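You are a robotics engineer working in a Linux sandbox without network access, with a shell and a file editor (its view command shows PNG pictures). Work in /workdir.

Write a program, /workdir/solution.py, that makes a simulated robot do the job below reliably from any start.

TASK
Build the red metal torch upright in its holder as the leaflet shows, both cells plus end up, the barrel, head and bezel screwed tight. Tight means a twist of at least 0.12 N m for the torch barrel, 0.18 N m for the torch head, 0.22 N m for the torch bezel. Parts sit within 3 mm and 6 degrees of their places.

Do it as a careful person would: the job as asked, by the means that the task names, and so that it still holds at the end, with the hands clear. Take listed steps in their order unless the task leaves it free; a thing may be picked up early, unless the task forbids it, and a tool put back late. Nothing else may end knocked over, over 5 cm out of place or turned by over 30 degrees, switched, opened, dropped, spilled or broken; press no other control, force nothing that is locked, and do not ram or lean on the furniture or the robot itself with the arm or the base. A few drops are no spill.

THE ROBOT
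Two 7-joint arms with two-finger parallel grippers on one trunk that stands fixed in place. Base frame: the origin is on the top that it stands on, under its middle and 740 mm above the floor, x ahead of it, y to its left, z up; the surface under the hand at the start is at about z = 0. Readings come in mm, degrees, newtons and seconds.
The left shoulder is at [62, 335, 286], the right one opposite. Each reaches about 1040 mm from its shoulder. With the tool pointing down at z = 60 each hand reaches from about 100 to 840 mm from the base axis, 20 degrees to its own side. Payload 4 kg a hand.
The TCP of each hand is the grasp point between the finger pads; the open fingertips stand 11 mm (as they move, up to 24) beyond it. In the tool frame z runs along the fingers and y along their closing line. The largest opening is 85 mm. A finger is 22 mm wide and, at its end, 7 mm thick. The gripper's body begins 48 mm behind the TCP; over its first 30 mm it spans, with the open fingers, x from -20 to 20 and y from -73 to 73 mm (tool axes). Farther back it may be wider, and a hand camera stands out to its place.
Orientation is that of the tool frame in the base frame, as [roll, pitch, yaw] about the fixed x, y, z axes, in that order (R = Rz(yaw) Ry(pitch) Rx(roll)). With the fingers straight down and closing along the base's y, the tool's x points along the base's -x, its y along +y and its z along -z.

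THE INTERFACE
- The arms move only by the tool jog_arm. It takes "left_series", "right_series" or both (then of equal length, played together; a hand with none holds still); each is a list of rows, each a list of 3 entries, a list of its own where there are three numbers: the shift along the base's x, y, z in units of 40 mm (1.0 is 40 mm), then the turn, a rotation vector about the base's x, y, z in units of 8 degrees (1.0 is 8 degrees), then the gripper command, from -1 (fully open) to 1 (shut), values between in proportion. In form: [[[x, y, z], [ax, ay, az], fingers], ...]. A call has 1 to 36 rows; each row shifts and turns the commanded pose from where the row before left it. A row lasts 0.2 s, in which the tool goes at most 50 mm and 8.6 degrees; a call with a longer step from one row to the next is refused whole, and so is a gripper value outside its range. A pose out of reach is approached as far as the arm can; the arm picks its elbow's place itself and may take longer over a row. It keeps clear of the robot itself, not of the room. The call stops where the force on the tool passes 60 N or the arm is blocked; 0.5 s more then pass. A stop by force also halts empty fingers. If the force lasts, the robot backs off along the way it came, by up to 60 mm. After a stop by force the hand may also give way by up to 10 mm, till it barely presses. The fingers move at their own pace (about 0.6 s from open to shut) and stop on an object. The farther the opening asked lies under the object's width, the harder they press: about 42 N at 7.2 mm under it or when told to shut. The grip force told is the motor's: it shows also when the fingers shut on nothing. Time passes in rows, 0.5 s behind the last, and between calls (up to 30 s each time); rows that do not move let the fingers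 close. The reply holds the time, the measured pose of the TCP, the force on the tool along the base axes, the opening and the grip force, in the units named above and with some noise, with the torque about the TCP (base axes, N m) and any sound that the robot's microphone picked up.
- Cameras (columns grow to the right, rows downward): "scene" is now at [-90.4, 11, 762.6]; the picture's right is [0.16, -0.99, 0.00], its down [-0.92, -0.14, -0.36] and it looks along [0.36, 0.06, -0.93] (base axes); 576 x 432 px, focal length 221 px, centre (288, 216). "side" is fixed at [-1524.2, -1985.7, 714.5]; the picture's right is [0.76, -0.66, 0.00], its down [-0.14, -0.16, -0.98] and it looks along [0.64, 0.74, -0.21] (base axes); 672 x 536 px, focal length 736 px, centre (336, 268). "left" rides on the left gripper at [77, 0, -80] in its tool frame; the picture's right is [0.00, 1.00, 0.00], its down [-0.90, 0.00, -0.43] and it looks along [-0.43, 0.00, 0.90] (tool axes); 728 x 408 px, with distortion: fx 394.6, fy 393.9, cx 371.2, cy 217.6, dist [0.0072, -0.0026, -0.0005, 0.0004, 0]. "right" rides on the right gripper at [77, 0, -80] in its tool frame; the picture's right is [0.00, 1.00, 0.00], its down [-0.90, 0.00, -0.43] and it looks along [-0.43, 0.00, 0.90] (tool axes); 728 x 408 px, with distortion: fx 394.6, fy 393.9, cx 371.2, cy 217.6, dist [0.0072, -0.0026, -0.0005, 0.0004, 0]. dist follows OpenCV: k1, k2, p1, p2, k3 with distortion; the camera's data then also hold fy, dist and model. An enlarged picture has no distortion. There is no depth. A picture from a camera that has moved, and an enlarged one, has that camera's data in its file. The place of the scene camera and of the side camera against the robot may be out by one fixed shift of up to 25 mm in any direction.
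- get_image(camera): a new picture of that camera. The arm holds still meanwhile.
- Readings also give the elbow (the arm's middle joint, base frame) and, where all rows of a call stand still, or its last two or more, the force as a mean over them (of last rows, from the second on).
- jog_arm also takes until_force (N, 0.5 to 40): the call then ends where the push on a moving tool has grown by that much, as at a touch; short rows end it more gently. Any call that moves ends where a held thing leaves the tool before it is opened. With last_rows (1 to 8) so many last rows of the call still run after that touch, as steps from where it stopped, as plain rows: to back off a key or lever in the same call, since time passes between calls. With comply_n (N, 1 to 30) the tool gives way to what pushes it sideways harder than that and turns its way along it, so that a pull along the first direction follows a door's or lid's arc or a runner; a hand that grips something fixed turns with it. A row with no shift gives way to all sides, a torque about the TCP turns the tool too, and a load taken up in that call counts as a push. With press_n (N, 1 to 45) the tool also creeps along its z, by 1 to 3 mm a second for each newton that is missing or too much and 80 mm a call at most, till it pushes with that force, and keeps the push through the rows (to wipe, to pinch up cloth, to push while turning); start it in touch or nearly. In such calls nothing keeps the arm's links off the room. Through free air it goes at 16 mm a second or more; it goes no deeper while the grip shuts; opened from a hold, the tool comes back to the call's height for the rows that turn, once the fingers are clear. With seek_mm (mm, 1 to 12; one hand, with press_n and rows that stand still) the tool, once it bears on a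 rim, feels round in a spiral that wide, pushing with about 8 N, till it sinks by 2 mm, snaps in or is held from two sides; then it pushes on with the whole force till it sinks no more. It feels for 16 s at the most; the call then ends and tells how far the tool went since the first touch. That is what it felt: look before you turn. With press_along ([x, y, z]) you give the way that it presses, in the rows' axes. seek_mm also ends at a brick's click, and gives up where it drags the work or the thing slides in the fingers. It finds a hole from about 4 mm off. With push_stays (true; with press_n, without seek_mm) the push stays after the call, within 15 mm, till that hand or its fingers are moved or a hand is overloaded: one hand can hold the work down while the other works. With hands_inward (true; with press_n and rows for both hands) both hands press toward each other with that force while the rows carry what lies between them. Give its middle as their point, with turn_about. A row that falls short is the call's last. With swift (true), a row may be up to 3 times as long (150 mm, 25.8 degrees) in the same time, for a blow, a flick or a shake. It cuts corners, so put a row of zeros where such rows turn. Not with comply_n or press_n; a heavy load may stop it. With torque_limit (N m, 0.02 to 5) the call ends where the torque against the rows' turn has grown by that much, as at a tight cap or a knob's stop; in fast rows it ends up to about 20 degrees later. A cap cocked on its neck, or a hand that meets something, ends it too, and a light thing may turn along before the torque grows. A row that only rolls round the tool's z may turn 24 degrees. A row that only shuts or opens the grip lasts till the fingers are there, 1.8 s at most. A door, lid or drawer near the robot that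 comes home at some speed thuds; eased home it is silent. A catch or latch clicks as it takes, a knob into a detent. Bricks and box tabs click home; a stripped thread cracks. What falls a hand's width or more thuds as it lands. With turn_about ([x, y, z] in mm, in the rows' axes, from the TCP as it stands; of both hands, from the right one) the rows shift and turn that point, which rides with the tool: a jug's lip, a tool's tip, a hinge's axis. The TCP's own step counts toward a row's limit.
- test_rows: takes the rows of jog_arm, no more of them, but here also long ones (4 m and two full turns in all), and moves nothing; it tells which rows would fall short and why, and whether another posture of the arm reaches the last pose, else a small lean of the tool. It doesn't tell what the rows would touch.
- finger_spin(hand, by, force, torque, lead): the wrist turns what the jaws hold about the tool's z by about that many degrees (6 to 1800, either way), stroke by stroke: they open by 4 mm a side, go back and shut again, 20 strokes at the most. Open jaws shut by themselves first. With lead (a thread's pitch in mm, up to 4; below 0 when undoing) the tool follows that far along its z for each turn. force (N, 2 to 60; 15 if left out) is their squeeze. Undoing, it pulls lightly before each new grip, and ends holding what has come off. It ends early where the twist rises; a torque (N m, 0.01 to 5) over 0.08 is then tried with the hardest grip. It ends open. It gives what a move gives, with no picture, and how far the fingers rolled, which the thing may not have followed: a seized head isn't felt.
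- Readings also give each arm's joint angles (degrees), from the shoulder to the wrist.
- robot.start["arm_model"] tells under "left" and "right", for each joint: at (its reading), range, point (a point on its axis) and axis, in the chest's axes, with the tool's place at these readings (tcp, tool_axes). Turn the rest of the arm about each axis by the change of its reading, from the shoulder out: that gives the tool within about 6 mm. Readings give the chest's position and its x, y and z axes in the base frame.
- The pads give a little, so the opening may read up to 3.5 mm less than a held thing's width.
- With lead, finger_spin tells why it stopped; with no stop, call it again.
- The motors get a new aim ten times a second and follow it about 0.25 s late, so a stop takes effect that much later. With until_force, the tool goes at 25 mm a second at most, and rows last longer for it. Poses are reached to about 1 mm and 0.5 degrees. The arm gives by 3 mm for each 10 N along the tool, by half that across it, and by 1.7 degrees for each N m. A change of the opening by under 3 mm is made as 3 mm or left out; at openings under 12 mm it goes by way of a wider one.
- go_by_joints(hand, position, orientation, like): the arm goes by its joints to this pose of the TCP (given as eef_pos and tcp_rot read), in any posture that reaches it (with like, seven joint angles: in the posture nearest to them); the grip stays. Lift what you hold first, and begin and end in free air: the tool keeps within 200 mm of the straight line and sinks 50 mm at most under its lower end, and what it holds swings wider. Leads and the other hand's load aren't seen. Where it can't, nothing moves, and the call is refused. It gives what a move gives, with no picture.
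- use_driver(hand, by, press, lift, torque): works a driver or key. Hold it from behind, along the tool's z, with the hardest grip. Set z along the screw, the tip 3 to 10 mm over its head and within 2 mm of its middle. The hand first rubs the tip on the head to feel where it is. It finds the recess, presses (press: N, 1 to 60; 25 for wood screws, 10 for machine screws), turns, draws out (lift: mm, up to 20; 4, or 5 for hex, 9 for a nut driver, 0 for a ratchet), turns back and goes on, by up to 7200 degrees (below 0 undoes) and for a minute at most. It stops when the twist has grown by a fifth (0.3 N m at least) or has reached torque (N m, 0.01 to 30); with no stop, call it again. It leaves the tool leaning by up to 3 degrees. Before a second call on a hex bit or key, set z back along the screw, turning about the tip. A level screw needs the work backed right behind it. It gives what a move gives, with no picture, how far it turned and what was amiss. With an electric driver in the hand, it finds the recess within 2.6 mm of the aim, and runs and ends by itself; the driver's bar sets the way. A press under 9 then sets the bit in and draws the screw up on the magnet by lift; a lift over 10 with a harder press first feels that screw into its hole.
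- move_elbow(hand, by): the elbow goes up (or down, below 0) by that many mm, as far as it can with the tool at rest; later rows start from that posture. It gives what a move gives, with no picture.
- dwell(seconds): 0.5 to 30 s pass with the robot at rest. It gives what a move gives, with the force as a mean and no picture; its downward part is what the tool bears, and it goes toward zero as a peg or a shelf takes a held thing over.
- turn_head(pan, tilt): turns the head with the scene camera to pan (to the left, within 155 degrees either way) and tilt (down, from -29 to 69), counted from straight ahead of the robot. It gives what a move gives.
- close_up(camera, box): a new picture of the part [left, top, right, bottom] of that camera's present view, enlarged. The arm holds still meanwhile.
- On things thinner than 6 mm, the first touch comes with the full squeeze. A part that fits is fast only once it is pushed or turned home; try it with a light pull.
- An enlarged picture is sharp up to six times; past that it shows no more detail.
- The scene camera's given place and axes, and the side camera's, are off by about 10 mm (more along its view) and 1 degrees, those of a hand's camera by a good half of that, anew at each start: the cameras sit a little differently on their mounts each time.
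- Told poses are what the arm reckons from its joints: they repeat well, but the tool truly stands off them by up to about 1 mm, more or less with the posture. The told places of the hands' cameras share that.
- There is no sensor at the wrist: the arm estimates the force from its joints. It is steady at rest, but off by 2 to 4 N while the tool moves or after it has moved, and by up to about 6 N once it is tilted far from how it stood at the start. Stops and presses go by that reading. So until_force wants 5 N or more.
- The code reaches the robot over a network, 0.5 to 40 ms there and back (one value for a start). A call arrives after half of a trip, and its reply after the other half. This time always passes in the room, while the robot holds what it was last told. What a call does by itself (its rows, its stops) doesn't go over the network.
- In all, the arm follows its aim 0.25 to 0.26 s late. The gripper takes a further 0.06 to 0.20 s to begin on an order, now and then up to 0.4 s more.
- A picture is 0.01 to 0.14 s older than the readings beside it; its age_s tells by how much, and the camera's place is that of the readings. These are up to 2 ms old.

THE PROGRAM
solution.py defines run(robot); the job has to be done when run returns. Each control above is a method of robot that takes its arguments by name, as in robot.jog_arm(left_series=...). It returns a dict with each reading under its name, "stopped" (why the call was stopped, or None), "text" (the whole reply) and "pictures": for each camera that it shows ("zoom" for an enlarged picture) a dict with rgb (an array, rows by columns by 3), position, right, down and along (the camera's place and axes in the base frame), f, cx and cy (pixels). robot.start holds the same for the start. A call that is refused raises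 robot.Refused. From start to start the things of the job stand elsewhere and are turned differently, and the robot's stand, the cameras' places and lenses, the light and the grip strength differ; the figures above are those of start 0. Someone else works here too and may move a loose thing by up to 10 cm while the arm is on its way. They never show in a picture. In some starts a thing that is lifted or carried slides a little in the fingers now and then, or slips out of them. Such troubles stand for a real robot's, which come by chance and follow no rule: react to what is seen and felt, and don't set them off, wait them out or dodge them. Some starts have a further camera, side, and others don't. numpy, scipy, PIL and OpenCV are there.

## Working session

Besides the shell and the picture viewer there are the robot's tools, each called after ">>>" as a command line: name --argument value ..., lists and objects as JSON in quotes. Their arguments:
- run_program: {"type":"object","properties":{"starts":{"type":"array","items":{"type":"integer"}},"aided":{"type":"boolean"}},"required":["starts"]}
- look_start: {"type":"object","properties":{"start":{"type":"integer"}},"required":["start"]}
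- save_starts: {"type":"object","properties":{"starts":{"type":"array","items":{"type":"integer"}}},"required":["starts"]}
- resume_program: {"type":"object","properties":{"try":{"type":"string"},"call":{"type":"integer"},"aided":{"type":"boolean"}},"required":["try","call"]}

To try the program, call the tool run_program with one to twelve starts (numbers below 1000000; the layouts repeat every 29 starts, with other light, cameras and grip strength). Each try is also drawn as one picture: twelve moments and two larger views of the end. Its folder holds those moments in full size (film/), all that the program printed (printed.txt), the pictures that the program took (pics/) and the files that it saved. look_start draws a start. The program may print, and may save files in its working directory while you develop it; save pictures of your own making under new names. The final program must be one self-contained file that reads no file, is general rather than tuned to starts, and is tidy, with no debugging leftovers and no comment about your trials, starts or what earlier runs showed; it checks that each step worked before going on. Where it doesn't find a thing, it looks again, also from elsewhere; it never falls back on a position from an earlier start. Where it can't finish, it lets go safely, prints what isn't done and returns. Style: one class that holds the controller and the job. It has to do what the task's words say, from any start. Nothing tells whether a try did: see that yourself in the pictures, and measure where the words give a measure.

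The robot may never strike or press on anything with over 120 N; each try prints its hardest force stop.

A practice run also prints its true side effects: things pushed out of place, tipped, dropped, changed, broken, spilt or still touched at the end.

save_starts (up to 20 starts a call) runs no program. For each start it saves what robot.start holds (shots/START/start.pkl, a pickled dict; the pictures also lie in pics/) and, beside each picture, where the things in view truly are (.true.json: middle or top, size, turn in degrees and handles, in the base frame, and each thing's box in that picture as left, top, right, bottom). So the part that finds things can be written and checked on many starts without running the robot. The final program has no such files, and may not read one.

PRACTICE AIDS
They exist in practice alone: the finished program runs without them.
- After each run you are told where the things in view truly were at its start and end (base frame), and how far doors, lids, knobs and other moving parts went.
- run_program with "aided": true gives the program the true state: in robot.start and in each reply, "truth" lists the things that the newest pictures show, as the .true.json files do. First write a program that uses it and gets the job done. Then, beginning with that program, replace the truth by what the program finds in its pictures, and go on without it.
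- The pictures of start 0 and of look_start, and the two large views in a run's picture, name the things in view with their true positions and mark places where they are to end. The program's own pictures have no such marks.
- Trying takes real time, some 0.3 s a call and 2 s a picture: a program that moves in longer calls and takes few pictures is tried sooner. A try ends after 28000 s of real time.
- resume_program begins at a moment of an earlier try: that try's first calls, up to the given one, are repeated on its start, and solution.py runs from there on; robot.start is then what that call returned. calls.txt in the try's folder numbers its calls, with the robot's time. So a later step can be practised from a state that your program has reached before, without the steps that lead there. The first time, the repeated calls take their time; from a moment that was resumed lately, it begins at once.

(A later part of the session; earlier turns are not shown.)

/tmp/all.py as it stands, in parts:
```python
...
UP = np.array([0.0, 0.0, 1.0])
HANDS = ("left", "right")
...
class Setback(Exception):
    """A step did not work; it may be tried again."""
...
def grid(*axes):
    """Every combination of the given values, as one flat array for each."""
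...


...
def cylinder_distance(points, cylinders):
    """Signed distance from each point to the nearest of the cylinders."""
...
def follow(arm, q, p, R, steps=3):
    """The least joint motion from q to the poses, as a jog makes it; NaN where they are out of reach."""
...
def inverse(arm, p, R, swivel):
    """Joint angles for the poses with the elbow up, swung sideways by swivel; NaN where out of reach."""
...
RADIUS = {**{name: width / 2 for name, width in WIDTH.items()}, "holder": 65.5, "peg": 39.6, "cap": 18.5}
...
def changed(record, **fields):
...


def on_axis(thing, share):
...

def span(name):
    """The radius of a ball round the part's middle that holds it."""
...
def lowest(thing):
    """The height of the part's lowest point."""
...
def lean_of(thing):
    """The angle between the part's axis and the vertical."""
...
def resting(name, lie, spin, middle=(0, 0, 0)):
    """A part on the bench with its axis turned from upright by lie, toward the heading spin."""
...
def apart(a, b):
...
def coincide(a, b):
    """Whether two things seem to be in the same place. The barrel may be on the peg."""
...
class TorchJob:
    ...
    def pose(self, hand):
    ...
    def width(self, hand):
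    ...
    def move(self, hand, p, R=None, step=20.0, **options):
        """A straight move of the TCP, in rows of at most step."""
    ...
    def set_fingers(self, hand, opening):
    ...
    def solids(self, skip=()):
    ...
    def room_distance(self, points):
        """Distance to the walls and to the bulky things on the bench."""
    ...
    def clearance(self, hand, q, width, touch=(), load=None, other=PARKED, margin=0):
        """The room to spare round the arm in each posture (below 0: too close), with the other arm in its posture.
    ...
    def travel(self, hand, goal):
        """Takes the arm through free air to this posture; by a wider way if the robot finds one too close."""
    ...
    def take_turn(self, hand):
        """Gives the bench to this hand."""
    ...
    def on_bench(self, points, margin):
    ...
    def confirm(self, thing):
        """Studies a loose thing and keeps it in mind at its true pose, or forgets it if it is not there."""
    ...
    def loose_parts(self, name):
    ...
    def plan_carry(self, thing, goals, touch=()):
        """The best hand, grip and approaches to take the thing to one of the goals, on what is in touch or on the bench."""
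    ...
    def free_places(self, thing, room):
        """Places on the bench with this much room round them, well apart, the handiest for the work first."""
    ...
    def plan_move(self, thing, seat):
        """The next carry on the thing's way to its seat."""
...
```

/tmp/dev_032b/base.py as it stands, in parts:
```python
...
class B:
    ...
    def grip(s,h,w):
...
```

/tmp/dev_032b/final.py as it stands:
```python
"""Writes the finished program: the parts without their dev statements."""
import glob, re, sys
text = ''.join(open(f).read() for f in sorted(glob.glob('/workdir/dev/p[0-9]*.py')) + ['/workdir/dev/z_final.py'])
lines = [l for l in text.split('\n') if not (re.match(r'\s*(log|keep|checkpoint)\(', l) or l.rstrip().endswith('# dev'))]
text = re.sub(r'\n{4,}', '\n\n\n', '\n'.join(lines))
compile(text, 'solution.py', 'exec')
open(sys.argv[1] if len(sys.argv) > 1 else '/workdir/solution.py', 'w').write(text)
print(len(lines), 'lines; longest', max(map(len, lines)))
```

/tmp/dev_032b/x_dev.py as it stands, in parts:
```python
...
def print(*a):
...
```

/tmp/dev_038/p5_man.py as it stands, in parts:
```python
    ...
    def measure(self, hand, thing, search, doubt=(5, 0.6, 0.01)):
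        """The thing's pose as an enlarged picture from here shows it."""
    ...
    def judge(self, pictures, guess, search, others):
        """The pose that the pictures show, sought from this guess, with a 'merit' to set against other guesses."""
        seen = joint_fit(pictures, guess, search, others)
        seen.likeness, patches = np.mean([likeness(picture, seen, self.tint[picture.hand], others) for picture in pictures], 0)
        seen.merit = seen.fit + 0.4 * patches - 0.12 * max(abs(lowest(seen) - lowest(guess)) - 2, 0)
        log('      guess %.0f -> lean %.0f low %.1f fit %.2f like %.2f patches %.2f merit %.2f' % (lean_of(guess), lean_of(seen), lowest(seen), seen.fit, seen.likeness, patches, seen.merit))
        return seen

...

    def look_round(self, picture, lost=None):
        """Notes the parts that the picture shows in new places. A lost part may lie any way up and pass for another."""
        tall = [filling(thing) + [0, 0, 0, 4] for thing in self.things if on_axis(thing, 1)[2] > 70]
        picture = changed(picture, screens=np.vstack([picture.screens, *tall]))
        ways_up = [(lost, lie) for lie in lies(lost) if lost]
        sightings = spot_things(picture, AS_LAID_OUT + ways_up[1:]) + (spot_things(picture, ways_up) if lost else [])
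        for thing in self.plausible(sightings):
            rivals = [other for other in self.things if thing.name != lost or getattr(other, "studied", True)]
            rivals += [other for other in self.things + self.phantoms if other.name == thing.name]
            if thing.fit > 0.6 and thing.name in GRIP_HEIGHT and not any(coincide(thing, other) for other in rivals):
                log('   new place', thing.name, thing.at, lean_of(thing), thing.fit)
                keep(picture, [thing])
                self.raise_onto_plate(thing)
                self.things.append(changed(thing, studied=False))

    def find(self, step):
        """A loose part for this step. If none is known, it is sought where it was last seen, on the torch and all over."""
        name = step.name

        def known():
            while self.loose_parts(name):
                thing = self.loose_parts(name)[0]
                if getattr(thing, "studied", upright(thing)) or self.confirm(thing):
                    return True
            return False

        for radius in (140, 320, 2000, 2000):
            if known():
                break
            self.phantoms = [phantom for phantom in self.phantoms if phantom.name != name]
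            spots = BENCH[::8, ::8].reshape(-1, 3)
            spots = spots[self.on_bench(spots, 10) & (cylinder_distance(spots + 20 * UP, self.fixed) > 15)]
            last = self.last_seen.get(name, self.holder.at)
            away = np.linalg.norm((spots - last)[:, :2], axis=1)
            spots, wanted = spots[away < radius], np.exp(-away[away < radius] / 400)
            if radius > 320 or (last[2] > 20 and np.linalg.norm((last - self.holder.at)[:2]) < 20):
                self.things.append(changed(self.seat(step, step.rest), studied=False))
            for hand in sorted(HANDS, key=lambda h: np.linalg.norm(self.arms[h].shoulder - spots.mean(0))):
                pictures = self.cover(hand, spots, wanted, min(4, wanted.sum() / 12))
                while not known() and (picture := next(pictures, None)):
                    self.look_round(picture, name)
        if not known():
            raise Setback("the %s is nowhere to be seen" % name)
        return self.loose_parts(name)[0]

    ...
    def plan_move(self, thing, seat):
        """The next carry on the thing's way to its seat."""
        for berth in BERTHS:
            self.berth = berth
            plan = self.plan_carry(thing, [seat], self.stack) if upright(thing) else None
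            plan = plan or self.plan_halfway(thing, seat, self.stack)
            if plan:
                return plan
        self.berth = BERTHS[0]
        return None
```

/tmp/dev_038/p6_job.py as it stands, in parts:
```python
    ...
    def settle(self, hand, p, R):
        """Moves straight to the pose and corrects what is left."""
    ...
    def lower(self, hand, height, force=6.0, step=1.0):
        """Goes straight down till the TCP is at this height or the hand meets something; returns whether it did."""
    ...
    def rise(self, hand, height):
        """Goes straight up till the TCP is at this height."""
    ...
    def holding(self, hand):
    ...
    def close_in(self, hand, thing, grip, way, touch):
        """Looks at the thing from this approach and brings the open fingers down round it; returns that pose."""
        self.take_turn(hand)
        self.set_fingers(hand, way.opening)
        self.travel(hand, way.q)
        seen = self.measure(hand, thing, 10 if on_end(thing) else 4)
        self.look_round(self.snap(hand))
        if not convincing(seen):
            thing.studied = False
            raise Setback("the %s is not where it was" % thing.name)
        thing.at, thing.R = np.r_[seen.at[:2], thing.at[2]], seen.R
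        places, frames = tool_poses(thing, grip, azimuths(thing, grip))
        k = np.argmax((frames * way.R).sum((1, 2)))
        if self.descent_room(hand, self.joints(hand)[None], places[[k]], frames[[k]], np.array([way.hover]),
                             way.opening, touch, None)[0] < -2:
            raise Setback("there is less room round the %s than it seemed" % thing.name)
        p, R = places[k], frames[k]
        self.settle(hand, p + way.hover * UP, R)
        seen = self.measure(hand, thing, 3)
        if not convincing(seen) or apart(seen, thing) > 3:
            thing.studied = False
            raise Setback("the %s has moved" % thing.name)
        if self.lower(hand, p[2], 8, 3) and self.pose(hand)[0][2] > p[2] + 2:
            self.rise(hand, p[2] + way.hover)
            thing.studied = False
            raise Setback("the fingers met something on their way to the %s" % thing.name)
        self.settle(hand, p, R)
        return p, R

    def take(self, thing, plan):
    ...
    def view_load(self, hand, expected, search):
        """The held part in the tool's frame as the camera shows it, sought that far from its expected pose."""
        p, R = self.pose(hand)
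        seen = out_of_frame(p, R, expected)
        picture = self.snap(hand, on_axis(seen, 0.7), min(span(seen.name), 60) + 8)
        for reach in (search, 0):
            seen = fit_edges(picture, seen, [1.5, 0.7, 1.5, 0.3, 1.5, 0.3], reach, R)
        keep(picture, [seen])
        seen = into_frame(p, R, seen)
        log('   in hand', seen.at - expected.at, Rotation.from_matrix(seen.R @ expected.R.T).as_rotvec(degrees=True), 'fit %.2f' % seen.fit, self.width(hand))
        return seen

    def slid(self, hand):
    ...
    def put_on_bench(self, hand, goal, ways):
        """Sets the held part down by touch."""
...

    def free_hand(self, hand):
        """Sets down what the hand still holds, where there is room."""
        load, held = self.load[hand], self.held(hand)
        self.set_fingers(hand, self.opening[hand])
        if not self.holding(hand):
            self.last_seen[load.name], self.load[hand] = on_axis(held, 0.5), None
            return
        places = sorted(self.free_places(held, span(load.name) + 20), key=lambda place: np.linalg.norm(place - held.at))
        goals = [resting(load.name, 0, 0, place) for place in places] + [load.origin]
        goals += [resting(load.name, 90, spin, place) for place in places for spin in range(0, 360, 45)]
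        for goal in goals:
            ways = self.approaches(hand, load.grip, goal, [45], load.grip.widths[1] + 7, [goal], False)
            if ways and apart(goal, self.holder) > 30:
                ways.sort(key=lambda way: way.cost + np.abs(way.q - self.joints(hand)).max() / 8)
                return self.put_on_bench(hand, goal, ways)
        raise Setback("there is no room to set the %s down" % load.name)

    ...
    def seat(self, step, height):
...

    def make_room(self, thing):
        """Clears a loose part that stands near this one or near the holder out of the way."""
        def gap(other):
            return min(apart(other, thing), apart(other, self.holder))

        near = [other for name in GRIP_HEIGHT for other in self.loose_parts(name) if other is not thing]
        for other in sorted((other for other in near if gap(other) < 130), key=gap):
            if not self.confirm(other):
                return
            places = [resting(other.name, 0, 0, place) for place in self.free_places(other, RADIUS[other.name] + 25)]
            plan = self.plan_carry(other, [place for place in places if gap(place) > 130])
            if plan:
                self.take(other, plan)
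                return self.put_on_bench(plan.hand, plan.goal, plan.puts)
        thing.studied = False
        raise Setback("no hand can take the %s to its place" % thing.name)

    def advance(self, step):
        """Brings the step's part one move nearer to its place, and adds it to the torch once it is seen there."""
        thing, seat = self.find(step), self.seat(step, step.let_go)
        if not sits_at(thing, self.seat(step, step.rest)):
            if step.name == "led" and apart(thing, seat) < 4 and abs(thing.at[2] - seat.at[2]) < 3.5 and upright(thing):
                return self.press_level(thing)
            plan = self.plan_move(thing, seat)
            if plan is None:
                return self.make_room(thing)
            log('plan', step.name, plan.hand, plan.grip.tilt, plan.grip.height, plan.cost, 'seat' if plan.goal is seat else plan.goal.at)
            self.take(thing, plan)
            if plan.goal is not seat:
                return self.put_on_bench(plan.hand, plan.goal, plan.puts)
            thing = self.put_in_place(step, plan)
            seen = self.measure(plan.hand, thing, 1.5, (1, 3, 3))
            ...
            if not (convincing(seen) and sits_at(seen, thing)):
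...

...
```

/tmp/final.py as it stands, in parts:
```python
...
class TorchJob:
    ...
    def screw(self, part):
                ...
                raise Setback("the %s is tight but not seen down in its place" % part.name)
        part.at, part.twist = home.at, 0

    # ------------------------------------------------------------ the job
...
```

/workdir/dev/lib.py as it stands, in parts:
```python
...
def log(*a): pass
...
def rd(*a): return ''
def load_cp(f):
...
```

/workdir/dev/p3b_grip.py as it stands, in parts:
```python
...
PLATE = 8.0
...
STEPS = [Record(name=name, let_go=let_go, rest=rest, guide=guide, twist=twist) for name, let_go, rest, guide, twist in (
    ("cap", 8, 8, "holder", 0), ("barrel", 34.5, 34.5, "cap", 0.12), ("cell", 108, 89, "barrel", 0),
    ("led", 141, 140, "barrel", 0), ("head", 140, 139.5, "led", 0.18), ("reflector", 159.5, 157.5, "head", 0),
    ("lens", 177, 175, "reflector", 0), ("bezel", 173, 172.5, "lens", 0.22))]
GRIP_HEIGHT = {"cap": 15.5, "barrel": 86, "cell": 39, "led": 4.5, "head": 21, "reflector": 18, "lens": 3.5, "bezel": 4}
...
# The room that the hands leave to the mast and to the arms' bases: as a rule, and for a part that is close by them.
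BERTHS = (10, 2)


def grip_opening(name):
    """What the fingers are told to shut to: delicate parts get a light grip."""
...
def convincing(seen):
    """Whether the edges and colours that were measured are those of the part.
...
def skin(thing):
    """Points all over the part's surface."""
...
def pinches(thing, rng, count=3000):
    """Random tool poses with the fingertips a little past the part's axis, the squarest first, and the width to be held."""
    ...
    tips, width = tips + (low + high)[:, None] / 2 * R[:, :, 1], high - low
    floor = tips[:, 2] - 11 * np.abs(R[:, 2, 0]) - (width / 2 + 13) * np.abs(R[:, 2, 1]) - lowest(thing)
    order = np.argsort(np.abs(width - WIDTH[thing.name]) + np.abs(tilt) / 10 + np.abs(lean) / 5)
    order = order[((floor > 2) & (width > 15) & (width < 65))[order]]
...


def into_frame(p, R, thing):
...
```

```bash
cd /workdir; python3 - <<'E'
def sub(f,a,b):
    s=open(f).read(); assert s.count(a)==1,(f,a,s.count(a)); open(f,'w').write(s.replace(a,b))
sub('dev/p3b_grip.py'," * np.abs(R[:, 2, 1]) - lowest(thing)\n"," * np.abs(R[:, 2, 1])\n")
sub('dev/p5_man.py','''        seen.merit = seen.fit + 0.4 * patches - 0.12 * max(abs(lowest(seen) - lowest(guess)) - 2, 0)
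''','''        seen.merit = seen.fit + 0.4 * patches + 0.15 * convincing(seen) - 0.12 * max(abs(lowest(seen) - lowest(guess)) - 2, 0)
''')
sub('dev/p5_man.py','def look_round(self, picture, lost=None):','def look_round(self, picture, lost=None, faint=False):')
sub('dev/p5_man.py','''            if thing.fit > 0.6 and thing.name in GRIP_HEIGHT and not any(coincide(thing, other) for other in rivals):
''','''            sure = thing.fit > 0.6 or (faint and thing.name == lost)
            if sure and thing.name in GRIP_HEIGHT and not any(coincide(thing, other) for other in rivals):
''')
sub('dev/p5_man.py','for radius in (140, 320, 2000, 2000):','for radius, faint in ((140, False), (320, False), (2000, False), (2000, True)):')
sub('dev/p5_man.py','self.look_round(picture, name)','self.look_round(picture, name, faint)')
sub('dev/p5_man.py','''        self.berth = BERTHS[0]
        return None
''','''        self.berth = BERTHS[0]
        return None

    def ways_out(self, thing):
        """Level shifts that take a hemmed-in part, lifted a little, clear of what is round it; the best first."""
        def room(points):
            return np.minimum(cylinder_distance(points, self.solids([thing]) + self.fixed), self.room_distance(points))

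        heading, length = grid(np.radians(np.arange(0, 360, 15)), (40, 60, 90))
        shifts = length[:, None] * np.c_[np.cos(heading), np.sin(heading), 0 * heading]
        points, column = skin(thing)[::3], on_axis(thing, 0.5) * [1, 1, 0] + np.outer((5, 90), UP)
        passing = np.min([room(points + DRAG_LIFT * UP + share * shifts[:, None]).min(1)
                          for share in np.linspace(0, 1, 16)], 0)
        gain = np.minimum(room(column + shifts[:, None]).min(1), 90) - room(column).min()
        good = (passing > min(room(points + DRAG_LIFT * UP).min(), 3) - 1) & (gain > 15) & self.on_bench(column[0] + shifts, 40)
        return shifts[good][np.argsort((length / 4 - gain)[good])]

    def plan_drag(self, thing):
        """Any pinch at all by which a hemmed-in part can be drawn out into the open."""
        shifts = self.ways_out(thing)[:12]
        p, R, widths = pinches(thing, self.rng)
        for first, hand in ((first, hand) for first in range(0, len(p) * (len(shifts) > 0), 100) for hand in HANDS):
            arm, batch = self.arms[hand], slice(first, first + 100)
            lows = inverse(arm, p[batch], R[batch], self.rng.normal(0, 25, len(p[batch])))
            for k in first + np.flatnonzero(self.clearance(hand, lows, widths[batch].min() + 9, [thing]) > -6):
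                opening, frames, back = widths[k] + 9, R[[k] * len(shifts)], 55 * R[k, :, 2]
                ends, q = p[k] + shifts, lows[[k - first] * len(shifts)]
                for point in (p[k] - back / 2, p[k] - back, p[k], p[k] + DRAG_LIFT * UP,
                              (p[k] + ends) / 2 + DRAG_LIFT * UP, ends, ends - back):
                    q = follow(arm, q, point + 0 * shifts, frames, 4)
                    q[self.clearance(hand, q, opening, [thing]) < 0] = np.nan
                good = np.flatnonzero(~np.isnan(q[:, 0]))
                if len(good):
                    return Record(hand=hand, q=follow(arm, lows[[k - first]], p[[k]] - back, R[[k]], 4)[0], low=p[k],
                                  R=R[k], back=back, width=widths[k], opening=opening, shift=shifts[good[0]])
        return None
''')
sub('dev/p3b_grip.py','''BERTHS = (10, 2)
''','''BERTHS = (10, 2)
DRAG_LIFT = 10.0
''')
sub('dev/p6_job.py','''        thing.studied = False
        raise Setback("no hand can take the %s to its place" % thing.name)
''','''        self.berth, thing.studied = BERTHS[1], False
        plan = self.plan_drag(thing) if lowest(thing) < PLATE + 4 and apart(thing, self.holder) > 30 else None
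        if plan is None:
            raise Setback("no hand can take the %s to its place" % thing.name)
        self.drag(thing, plan)
''')
sub('dev/p6_job.py','''"""Clears a loose part that stands near this one or near the holder out of the way."""''','''"""Clears a loose part that stands near this one or near the holder out of the way, or else draws this one out."""''')
sub('dev/p6_job.py','''    def free_hand(self, hand):''','''    def drag(self, thing, plan):
        """Pinches a hemmed-in part and draws it out low over the bench."""
        hand = plan.hand
        log('plan drag', thing.name, hand, plan.low, plan.R[:, 2], plan.width, plan.shift)
        self.take_turn(hand)
        self.set_fingers(hand, plan.opening)
        self.travel(hand, plan.q)
        self.settle(hand, plan.low - plan.back, plan.R)
        seen = self.measure(hand, thing, 3)
        if not convincing(seen) or apart(seen, thing) > 3:
            raise Setback("the %s has moved" % thing.name)
        try:
            self.move(hand, plan.low, step=3, until_force=10)
            log('at the part', rd(self, hand))
            if np.linalg.norm(self.pose(hand)[0] - plan.low) > 4:
                raise Setback("the fingers met something on their way to the %s" % thing.name)
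            self.set_fingers(hand, grip_opening(thing.name))
            log('pinched', rd(self, hand))
            self.rise(hand, plan.low[2] + DRAG_LIFT)
            self.move(hand, plan.low + plan.shift + DRAG_LIFT * UP, step=4, until_force=15)
            self.lower(hand, plan.low[2] - lowest(thing) * (lowest(thing) > 4))
            log('dragged', rd(self, hand))
            thing.at = np.r_[(thing.at + (self.pose(hand)[0] - plan.low) * self.holding(hand))[:2], thing.at[2] - lowest(thing)]
        finally:
            self.set_fingers(hand, plan.opening)
            self.move(hand, self.pose(hand)[0] - plan.back, step=10)

    def free_hand(self, hand):''')
sub('dev/p6_job.py','''        seen = into_frame(p, R, seen)
        log('   in hand', seen.at - expected.at, Rotation.from_matrix(seen.R @ expected.R.T).as_rotvec(degrees=True), 'fit %.2f' % seen.fit, self.width(hand))
        return seen
''','''        log('   in hand', into_frame(p, R, seen).at - expected.at, 'fit %.2f' % seen.fit, self.width(hand))
        return into_frame(p, R, seen)
''')
E
cat > /tmp/t.py <<'E'
exec(open('/workdir/dev/lib.py').read())
j=load_cp('/workdir/runs/038_start148/cp_79.txt')
j.load={h:None for h in HANDS}
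print([(t.name,t.at.round()) for t in j.things])
cap=resting('cap',90,-3,np.array([62,-28.5,0])); j.things.insert(0,cap); j.berth=2
t=time.time(); print(j.ways_out(cap)[:12]); print(time.time()-t)
for _ in range(4):
    t=time.time(); p=j.plan_drag(cap); print(time.time()-t, p and (p.hand,p.low,p.R[:,2],p.R[:,1],p.width,p.shift))
E
python3 /tmp/t.py
```

```text
[('cell', array([252., 229.,  -0.])), ('cell', array([191., 254.,   0.])), ('reflector', array([ 299., -182.,    0.])), ('bezel', array([272.,  17.,   0.])), ('led', array([ 139., -112.,    0.])), ('lens', array([  13., -183.,    0.])), ('head', array([ 359., -277.,    0.])), ('barrel', array([160., 105.,   8.])), ('peg', array([162., 100.,   0.])), ('holder', array([176., -20.,   0.]))]
[[ 15.53 -57.96   0.  ]
 [ -0.   -60.     0.  ]
 [ -0.   -90.     0.  ]
 [-15.53 -57.96   0.  ]
 [-23.29 -86.93   0.  ]
 [ 30.   -51.96   0.  ]
 [ 20.   -34.64   0.  ]
 [ 28.28 -28.28   0.  ]
 [ 10.35 -38.64   0.  ]
 [ 34.64 -20.     0.  ]
 [ -0.   -40.     0.  ]
 [ 38.64 -10.35   0.  ]]
0.1701667308807373
0.29311323165893555 ('left', array([ 80.01, -28.92,  29.14]), array([-0.63,  0.  , -0.78]), array([ 0.05,  1.  , -0.04]), np.float32(34.49929), array([ 15.53, -57.96,   0.  ]))
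0.35809993743896484 ('left', array([ 80.57, -28.07,  31.88]), array([-0.66, -0.03, -0.75]), array([-0.  ,  1.  , -0.04]), np.float32(34.73582), array([ 15.53, -57.96,   0.  ]))
0.5624909400939941 ('left', array([ 86.26, -30.41,  28.95]), array([-0.76,  0.08, -0.64]), array([0.03, 1.  , 0.08]), np.float32(34.679005), array([ 15.53, -57.96,   0.  ]))
0.3839879035949707 ('left', array([ 77.59, -32.04,  30.34]), array([-0.62,  0.15, -0.77]), array([0.16, 0.99, 0.07]), np.float32(35.9274), array([ 15.53, -57.96,   0.  ]))
```

```bash
cd /workdir; sed -i 's/self.lower(hand, plan.low\[2\] - lowest(thing) \* (lowest(thing) > 4))/self.lower(hand, plan.low[2] - max(lowest(thing), 0))/' dev/p6_job.py; cat dev/build.sh; cp runs/038_start148/cp_79.txt dev/cp.txt; dev/build.sh cp.txt x_dev.py x_run.py; grep -c CHECKPOINT solution.py; sed -n 76,82p runs/038_start148/calls.txt
```

```text
#!/bin/bash
cd /workdir/dev; cat p[0-9]*.py "$@" > ../solution.py; python3 -m py_compile ../solution.py
4
76 206.7 s close_up
77 208.4 s jog_arm
78 208.4 s close_up
79 210.9 s go_by_joints
80 211.7 s jog_arm
81 213.6 s go_by_joints
82 213.7 s close_up
```

>>> resume_program --try "038_start148" --call 79 --aided true

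```text
start 148: the program ran to its end; ended at 1943 s after 1064 calls; force stops 0; side effects: none; picture: runs/039_start148/film.png
truly, at the start (base frame, mm): tail cap middle [80.0, -142.0, 16.0], turned 57.0 degrees; round cell middle [189.0, 254.0, 25.0], turned 74.0 degrees; round cell middle [250.0, 229.0, 25.0], turned 103.0 degrees; led holder middle [139.0, -113.0, 7.0], turned 178.0 degrees; wide reflector middle [300.0, -182.0, 12.0], turned -171.0 degrees; round lens middle [13.0, -182.0, 5.0], turned -101.0 degrees; torch barrel middle [160.0, 102.0, 66.0], turned -112.0 degrees; torch head middle [357.0, -278.0, 21.0], turned -152.0 degrees; torch bezel middle [272.0, 17.0, 10.0], turned -53.0 degrees; leaflet middle [467.0, -14.0, 133.0], turned -90.0 degrees; reflector carton middle [535.0, 315.0, 60.0], turned -88.0 degrees; lens carton middle [540.0, -370.0, 45.0], turned -93.0 degrees; barrel peg middle [160.0, 102.0, 14.0], turned -112.0 degrees
truly, at the end (base frame, mm): tail cap middle [175.0, -20.0, 24.0], turned -151.0 degrees; round cell middle [175.0, -20.0, 114.0], turned 36.0 degrees; round cell middle [175.0, -20.0, 64.0], turned 137.0 degrees; led holder middle [176.0, -20.0, 147.0], turned 164.0 degrees; wide reflector middle [175.0, -20.0, 169.0], turned -153.0 degrees; round lens middle [176.0, -20.0, 180.0], turned -92.0 degrees; torch barrel middle [175.0, -20.0, 88.0], turned -144.0 degrees; torch head middle [175.0, -20.0, 156.0], turned -171.0 degrees; torch bezel middle [175.0, -20.0, 178.0], turned -85.0 degrees
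The torch is built.
```

```bash
cd /workdir/runs/039_start148; grep -v "guess\|stroke" log.txt | cut -c1-220 | sed -n 1,60p
```

```text
[88 226]    study cap [177.53 -15.57   1.61] [ 1.34  4.37 -6.39] lean 2.1 fit 0.24 like -0.28 [([64.0, -29.0], 0.0, 87.0, 90)]
[97 254]    new place reflector [475.03 289.63  -0.  ] 0.00 0.65
[116 301]    study cap [183.54 -16.29   5.22] [ 7.34  3.64 -2.78] lean 3.1 fit 0.18 like -0.22 [([64.0, -29.0], 0.0, 87.0, 90)]
[127 325]    new place cap [ 48.76 -32.51  16.  ] 90.00 0.73
[136 346]    study cap [ 46.8  -27.91  13.67] [-1.96  4.6  -2.33] lean 89.5 fit 0.72 like 0.59 [([64.0, -29.0], 0.0, 87.0, 90)]
[143 396]    study led [ 137.92 -112.8     1.36] [-1.01 -0.7   1.36] lean 0.5 fit 0.94 like 1.42 [([139.0, -113.0], 0.0, 178.0, 0)]
[151 415]    measure led [ 1.52 -0.16 -0.2 ] lean 0.0 fit 1.00 like 1.46
[156 421]    measure led [ 0.17  0.11 -0.24] lean 0.0 fit 1.00 like 1.43
[159 428] gripped led p [ 139.3 -112.8   30.2] F [-1.5 -2.2  0.2] T [ 0.37 -0.2  -0.02] w 28.9 g 33.6
[160 428]    in hand [0.02 0.02 0.5 ] fit 0.91 28.90
[162 430]    in hand [-0.17 -0.07 -0.19] fit 0.90 28.90
[169 445] set down led [ 168.48 -151.93    1.2 ] p [ 168.5 -152.    30. ] F [-1.1 -2.8  0.7] T [ 0.41 -0.04  0.06] w 28.9 g 33.6
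[171 448] checkpoint 171
[179 486]    study bezel [272.93  17.43   0.36] [0.49 0.05 0.36] lean 0.8 fit 0.71 like 1.43 [([272.0, 17.0], 0.0, -53.0, 0)]
[188 505]    measure bezel [-1.66 -0.46 -0.05] lean 0.0 fit 0.76 like 1.72
[193 509]    measure bezel [-0.2   0.34  0.02] lean 0.0 fit 0.93 like 0.97
[198 518] gripped bezel p [271.5  16.8  26. ] F [-0.1  0.   1.3] T [-0.02  0.08 -0.1 ] w 51.3 g 33.4
[199 518]    in hand [ 0.51 -0.84  0.88] fit 0.87 51.30
[201 519]    in hand [ 0.02  0.2  -0.14] fit 0.92 51.30
[208 534] set down bezel [264.   135.9    0.59] p [264.  135.9  26. ] F [-0.6  1.2  1.6] T [-0.23  0.08  0.01] w 51.3 g 34.0
[210 536] checkpoint 210
[220 574]    study barrel [159.37 101.96   7.49] [-0.35 -3.09 -0.51] lean 0.4 fit 0.69 like 1.43 [([160.0, 102.0], 8.0, -112.0, 0)]
[224 581]    measure barrel [-0.44  0.21  0.18] lean 0.0 fit 0.61 like 0.75
[229 588]    measure barrel [ 0.94 -1.22  0.85] lean 0.0 fit 0.81 like 1.25
[234 596] gripped barrel p [158.2 102.  118.1] F [-0.6  1.3  0.4] T [-0.3   0.   -0.15] w 32.4 g 33.3
[235 596]    in hand [ 1.2  -0.17 -0.18] fit 0.89 32.40
[237 598]    in hand [-0.61 -0.33  0.27] fit 0.90 32.40
[244 613] set down barrel [199.73 183.68  -0.07] p [200.2 184.4 109.9] F [-0.6 -1.3  1.2] T [0.1  0.03 0.01] w 32.4 g 33.2
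[246 616] checkpoint 246
[246 616] plan drag cap left [ 70.47 -32.92  26.96] [-0.66  0.23 -0.72] 39.158794 [ 23.29 -86.93   0.  ]
[257 660]    measure cap [ 1.95  0.67 -0.98] lean 89.5 fit 0.68 like 0.69
[258 664] at the part p [ 70.6 -32.3  26.6] F [-1.2 -1.6  1. ] T [-0.04 -0.14 -0.11] w 48.3 g 0.1
[259 666] pinched p [ 70.4 -32.3  26.5] F [-1.  -1.4  1.6] T [-0.06 -0.21 -0.08] w 40.8 g 34.3
[262 674] dragged p [  93.  -119.5   26.8] F [ 1.7 -1.9  0.4] T [ 0.18  0.13 -0.15] w 40.8 g 34.3
[264 677] checkpoint 264
[271 694]    study cap [  72.09 -115.44   16.31] [ 2.77 -0.95  0.31] lean 91.9 fit 0.65 like 0.41 [([87.0, -116.0], 0.0, 86.0, 90)]
[271 694] plan cap right 56.92 18.60 59.55 [ 264. -104.   -0.]
[280 723]    measure cap [-2.24 -0.37  0.51] lean 91.9 fit 0.68 like 0.30
[285 727]    measure cap [-0.15  1.    0.41] lean 91.9 fit 0.69 like 0.08
[290 735] gripped cap p [  97.1 -117.    29.4] F [0.7 1.3 0.4] T [-0.23  0.31  0.02] w 36.7 g 33.4
[291 735]    in hand [0.2  0.36 1.87] fit 0.95 36.70
[293 737]    in hand [-0.14 -0.11  0.04] fit 0.94 36.70
[295 744] !! go_by_joints ['stopped (right hand): the held thing left the tool; the commanded pose is now the measured one']
[295 744] PRINT the right arm was stopped: stopped (right hand): the held thing left the tool; the commanded pose is now the measured one 
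[295 744] PRINT the right arm was stopped: stopped (right hand): the held thing left the tool; the commanded pose is now the measured one 
[295 744] checkpoint 295
[300 749]    new place cap [ 210.02 -134.22   16.  ] 90.00 0.61
[310 773]    study cap [ 207.83 -132.09   14.64] [-2.18  2.12 -1.36] lean 90.5 fit 0.59 like 0.66 [([194.0, -137.0], -8.0, -69.0, 90)]
[310 773] plan cap left -40.46 18.60 109.80 [ 264. -104.   -0.]
[320 836]    measure cap [ 3.48  0.4  -0.05] lean 90.5 fit 0.64 like 0.79
[325 840]    measure cap [-0.67 -0.18 -0.26] lean 90.5 fit 0.63 like 0.51
[330 846] gripped cap p [ 181.9 -142.3   25.7] F [ 0.  -3.  -0.7] T [0.14 0.07 0.2 ] w 36.7 g 34.0
[331 846]    in hand [-2.79  0.86  1.23] fit 0.84 36.70
[333 847]    in hand [ 0.13  0.12 -0.2 ] fit 0.75 36.70
[336 855] !! go_by_joints ['stopped (left hand): the held thing left the tool; the commanded pose is now the measured one']
[336 855] PRINT the left arm was stopped: stopped (left hand): the held thing left the tool; the commanded pose is now the measured one 
[336 855] PRINT the left arm was stopped: stopped (left hand): the held thing left the tool; the commanded pose is now the measured one 
[336 855] checkpoint 336
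[345 875]    new place cap [221.07 -74.2   16.  ] 90.00 1.04
[345 875]    new place led [ 158.71 -212.23   -0.  ] 0.00 1.44
```

```bash
cd /workdir; python3 - <<'E'
def sub(f,a,b):
    s=open(f).read(); assert s.count(a)==1,(f,a,s.count(a)); open(f,'w').write(s.replace(a,b))
f='dev/p6_job.py'
s=open(f).read()
a=s.index('    def make_room'); b=s.index('    def advance')
s=s[:a]+'''    def clear_round(self, thing):
        """Clears away a loose part that stands near this one or near the holder; returns whether anything has changed."""
        def gap(other):
            return min(apart(other, thing), apart(other, self.holder))

        near = [other for name in GRIP_HEIGHT for other in self.loose_parts(name) if other is not thing]
        for other in sorted((other for other in near if gap(other) < 130), key=gap):
            if not self.confirm(other):
                return True
            places = [resting(other.name, 0, 0, place) for place in self.free_places(other, RADIUS[other.name] + 25)]
            plan = self.plan_carry(other, [place for place in places if gap(place) > 130])
            if plan:
                self.take(other, plan)
                self.put_on_bench(plan.hand, plan.goal, plan.puts)
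                return True
        return False

    def draw_out(self, thing):
        """Draws a hemmed-in part out into the open; returns whether there was a way to."""
        self.berth = BERTHS[1]
        plan = self.plan_drag(thing) if lowest(thing) < PLATE + 4 and apart(thing, self.holder) > 30 else None
        if plan:
            self.drag(thing, plan)
        self.berth = BERTHS[0]
        return bool(plan)

    def make_room(self, thing):
        """Makes room for the hand round a part that cannot be taken to its place as things stand."""
        middle, remedies = on_axis(thing, 0.5), [self.clear_round, self.draw_out]
        if min(cylinder_distance(middle, self.fixed), self.room_distance(middle)) < span(thing.name) + 15 and self.setbacks < 5:
            remedies.reverse()
        if not any(remedy(thing) for remedy in remedies):
            thing.studied = False
            raise Setback("no hand can take the %s to its place" % thing.name)

'''+s[b:]
open(f,'w').write(s)
sub(f,'''        hand = plan.hand
        log('plan drag\'''','''        hand, thing.studied = plan.hand, False
        log('plan drag\'''')
E
cat > /tmp/t.py <<'E'
exec(open('/workdir/dev/lib.py').read())
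for run,name in (('028_start65','barrel'),('030_start87','head'),('032_start113','reflector'),('032_start115','cell')):
    fs=sorted(glob.glob('/workdir/runs/%s/cp_*.txt'%run),key=lambda f:int(f.split('_')[-1][:-4]))
    if not fs: print(run,'no cp'); continue
    j=load_cp(fs[-1]); j.load={h:None for h in HANDS}
    step=next(s for s in STEPS if s.name==name)
    th=j.loose_parts(name)[0]; print(run,name,on_axis(th,.5),lean_of(th),lowest(th),'hem',cylinder_distance(on_axis(th,.5),j.fixed),j.room_distance(on_axis(th,.5)))
    t=time.time(); p=j.plan_move(th,j.seat(step,step.let_go)); print(' move',time.time()-t,p and (p.hand,p.grip.tilt,p.goal.at))
    j.berth=2; t=time.time(); p=j.plan_drag(th); print(' drag',time.time()-t,len(j.ways_out(th)), p and (p.hand,p.low,p.R[:,2],p.R[:,1],p.width,p.shift))
E
python3 /tmp/t.py
```

```text
028_start65 barrel [183.56 404.95  15.09] 89.80689477118538 -1.5271380676171376 hem 96.43373330273036 127.04610088383163
 move 22.824060678482056 ('left', np.float64(-117.80689477118538), array([ 97.01, 126.99,  16.5 ]))
 drag 0.606259822845459 0 None
030_start87 head [ -2.9  -76.7   18.94] 80.72360386224447 -3.199455188451882 hem 22.758415434756643 248.10437696513574
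 move 27.068326711654663 None
 drag 0.34062647819519043 23 ('left', array([-11.28, -90.6 ,  37.28]), array([ 0.05,  0.17, -0.98]), array([-0.88,  0.47,  0.04]), np.float32(46.51602), array([ -0., -60.,   0.]))
032_start113 reflector [214.55  10.81  10.78] 179.99999692167535 -0.7232968514777838 hem 151.6498476325505 149.88307189941406
 move 31.3564350605011 ('left', -120, array([232.  ,  76.75,  17.02]))
 drag 0.17222309112548828 0 None
032_start115 cell [  9.01 273.49  24.23] 0.0 -0.7705727901213749 hem 26.49373950312475 258.5134598516123
 move 10.577943086624146 ('left', -36, array([174.99,  80.14, 108.  ]))
 drag 0.4815633296966553 17 ('right', array([  1.92, 266.57,  58.06]), array([ 0.27,  0.29, -0.92]), array([-0.59,  0.8 ,  0.08]), np.float32(26.8237), array([ 63.64, -63.64,   0.  ]))
```

```bash
cd /workdir; python3 - <<'E'
f='dev/p6_job.py'; s=open(f).read()
a='''        part.at, part.twist = home.at, 0
'''
assert s.count(a)==1
s=s.replace(a,'''        print("the %s is down and tight after %.0f degrees" % (part.name, part.turned))
'''+a)
open(f,'w').write(s)
E
rm -rf /tmp/dev_040; cp -r dev /tmp/dev_040; python3 dev/final.py; python3 -m pyflakes solution.py 2>&1 | head; python3 - <<'E'
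import re
s=open('/workdir/solution.py').read()
for n in re.findall(r'def (\w+)',s)+re.findall(r'^([A-Z_]+) =',s,re.M):
    if len(re.findall(r'\b%s\b'%n,s))<2: print('unused',n)
print(re.findall(r'.*(?:truth|pickle|open\(|log\(\'|keep\().*',s))
E
```

```text
2064 lines; longest 132
python3.13: No module named pyflakes
unused __init__
unused run
[]
```

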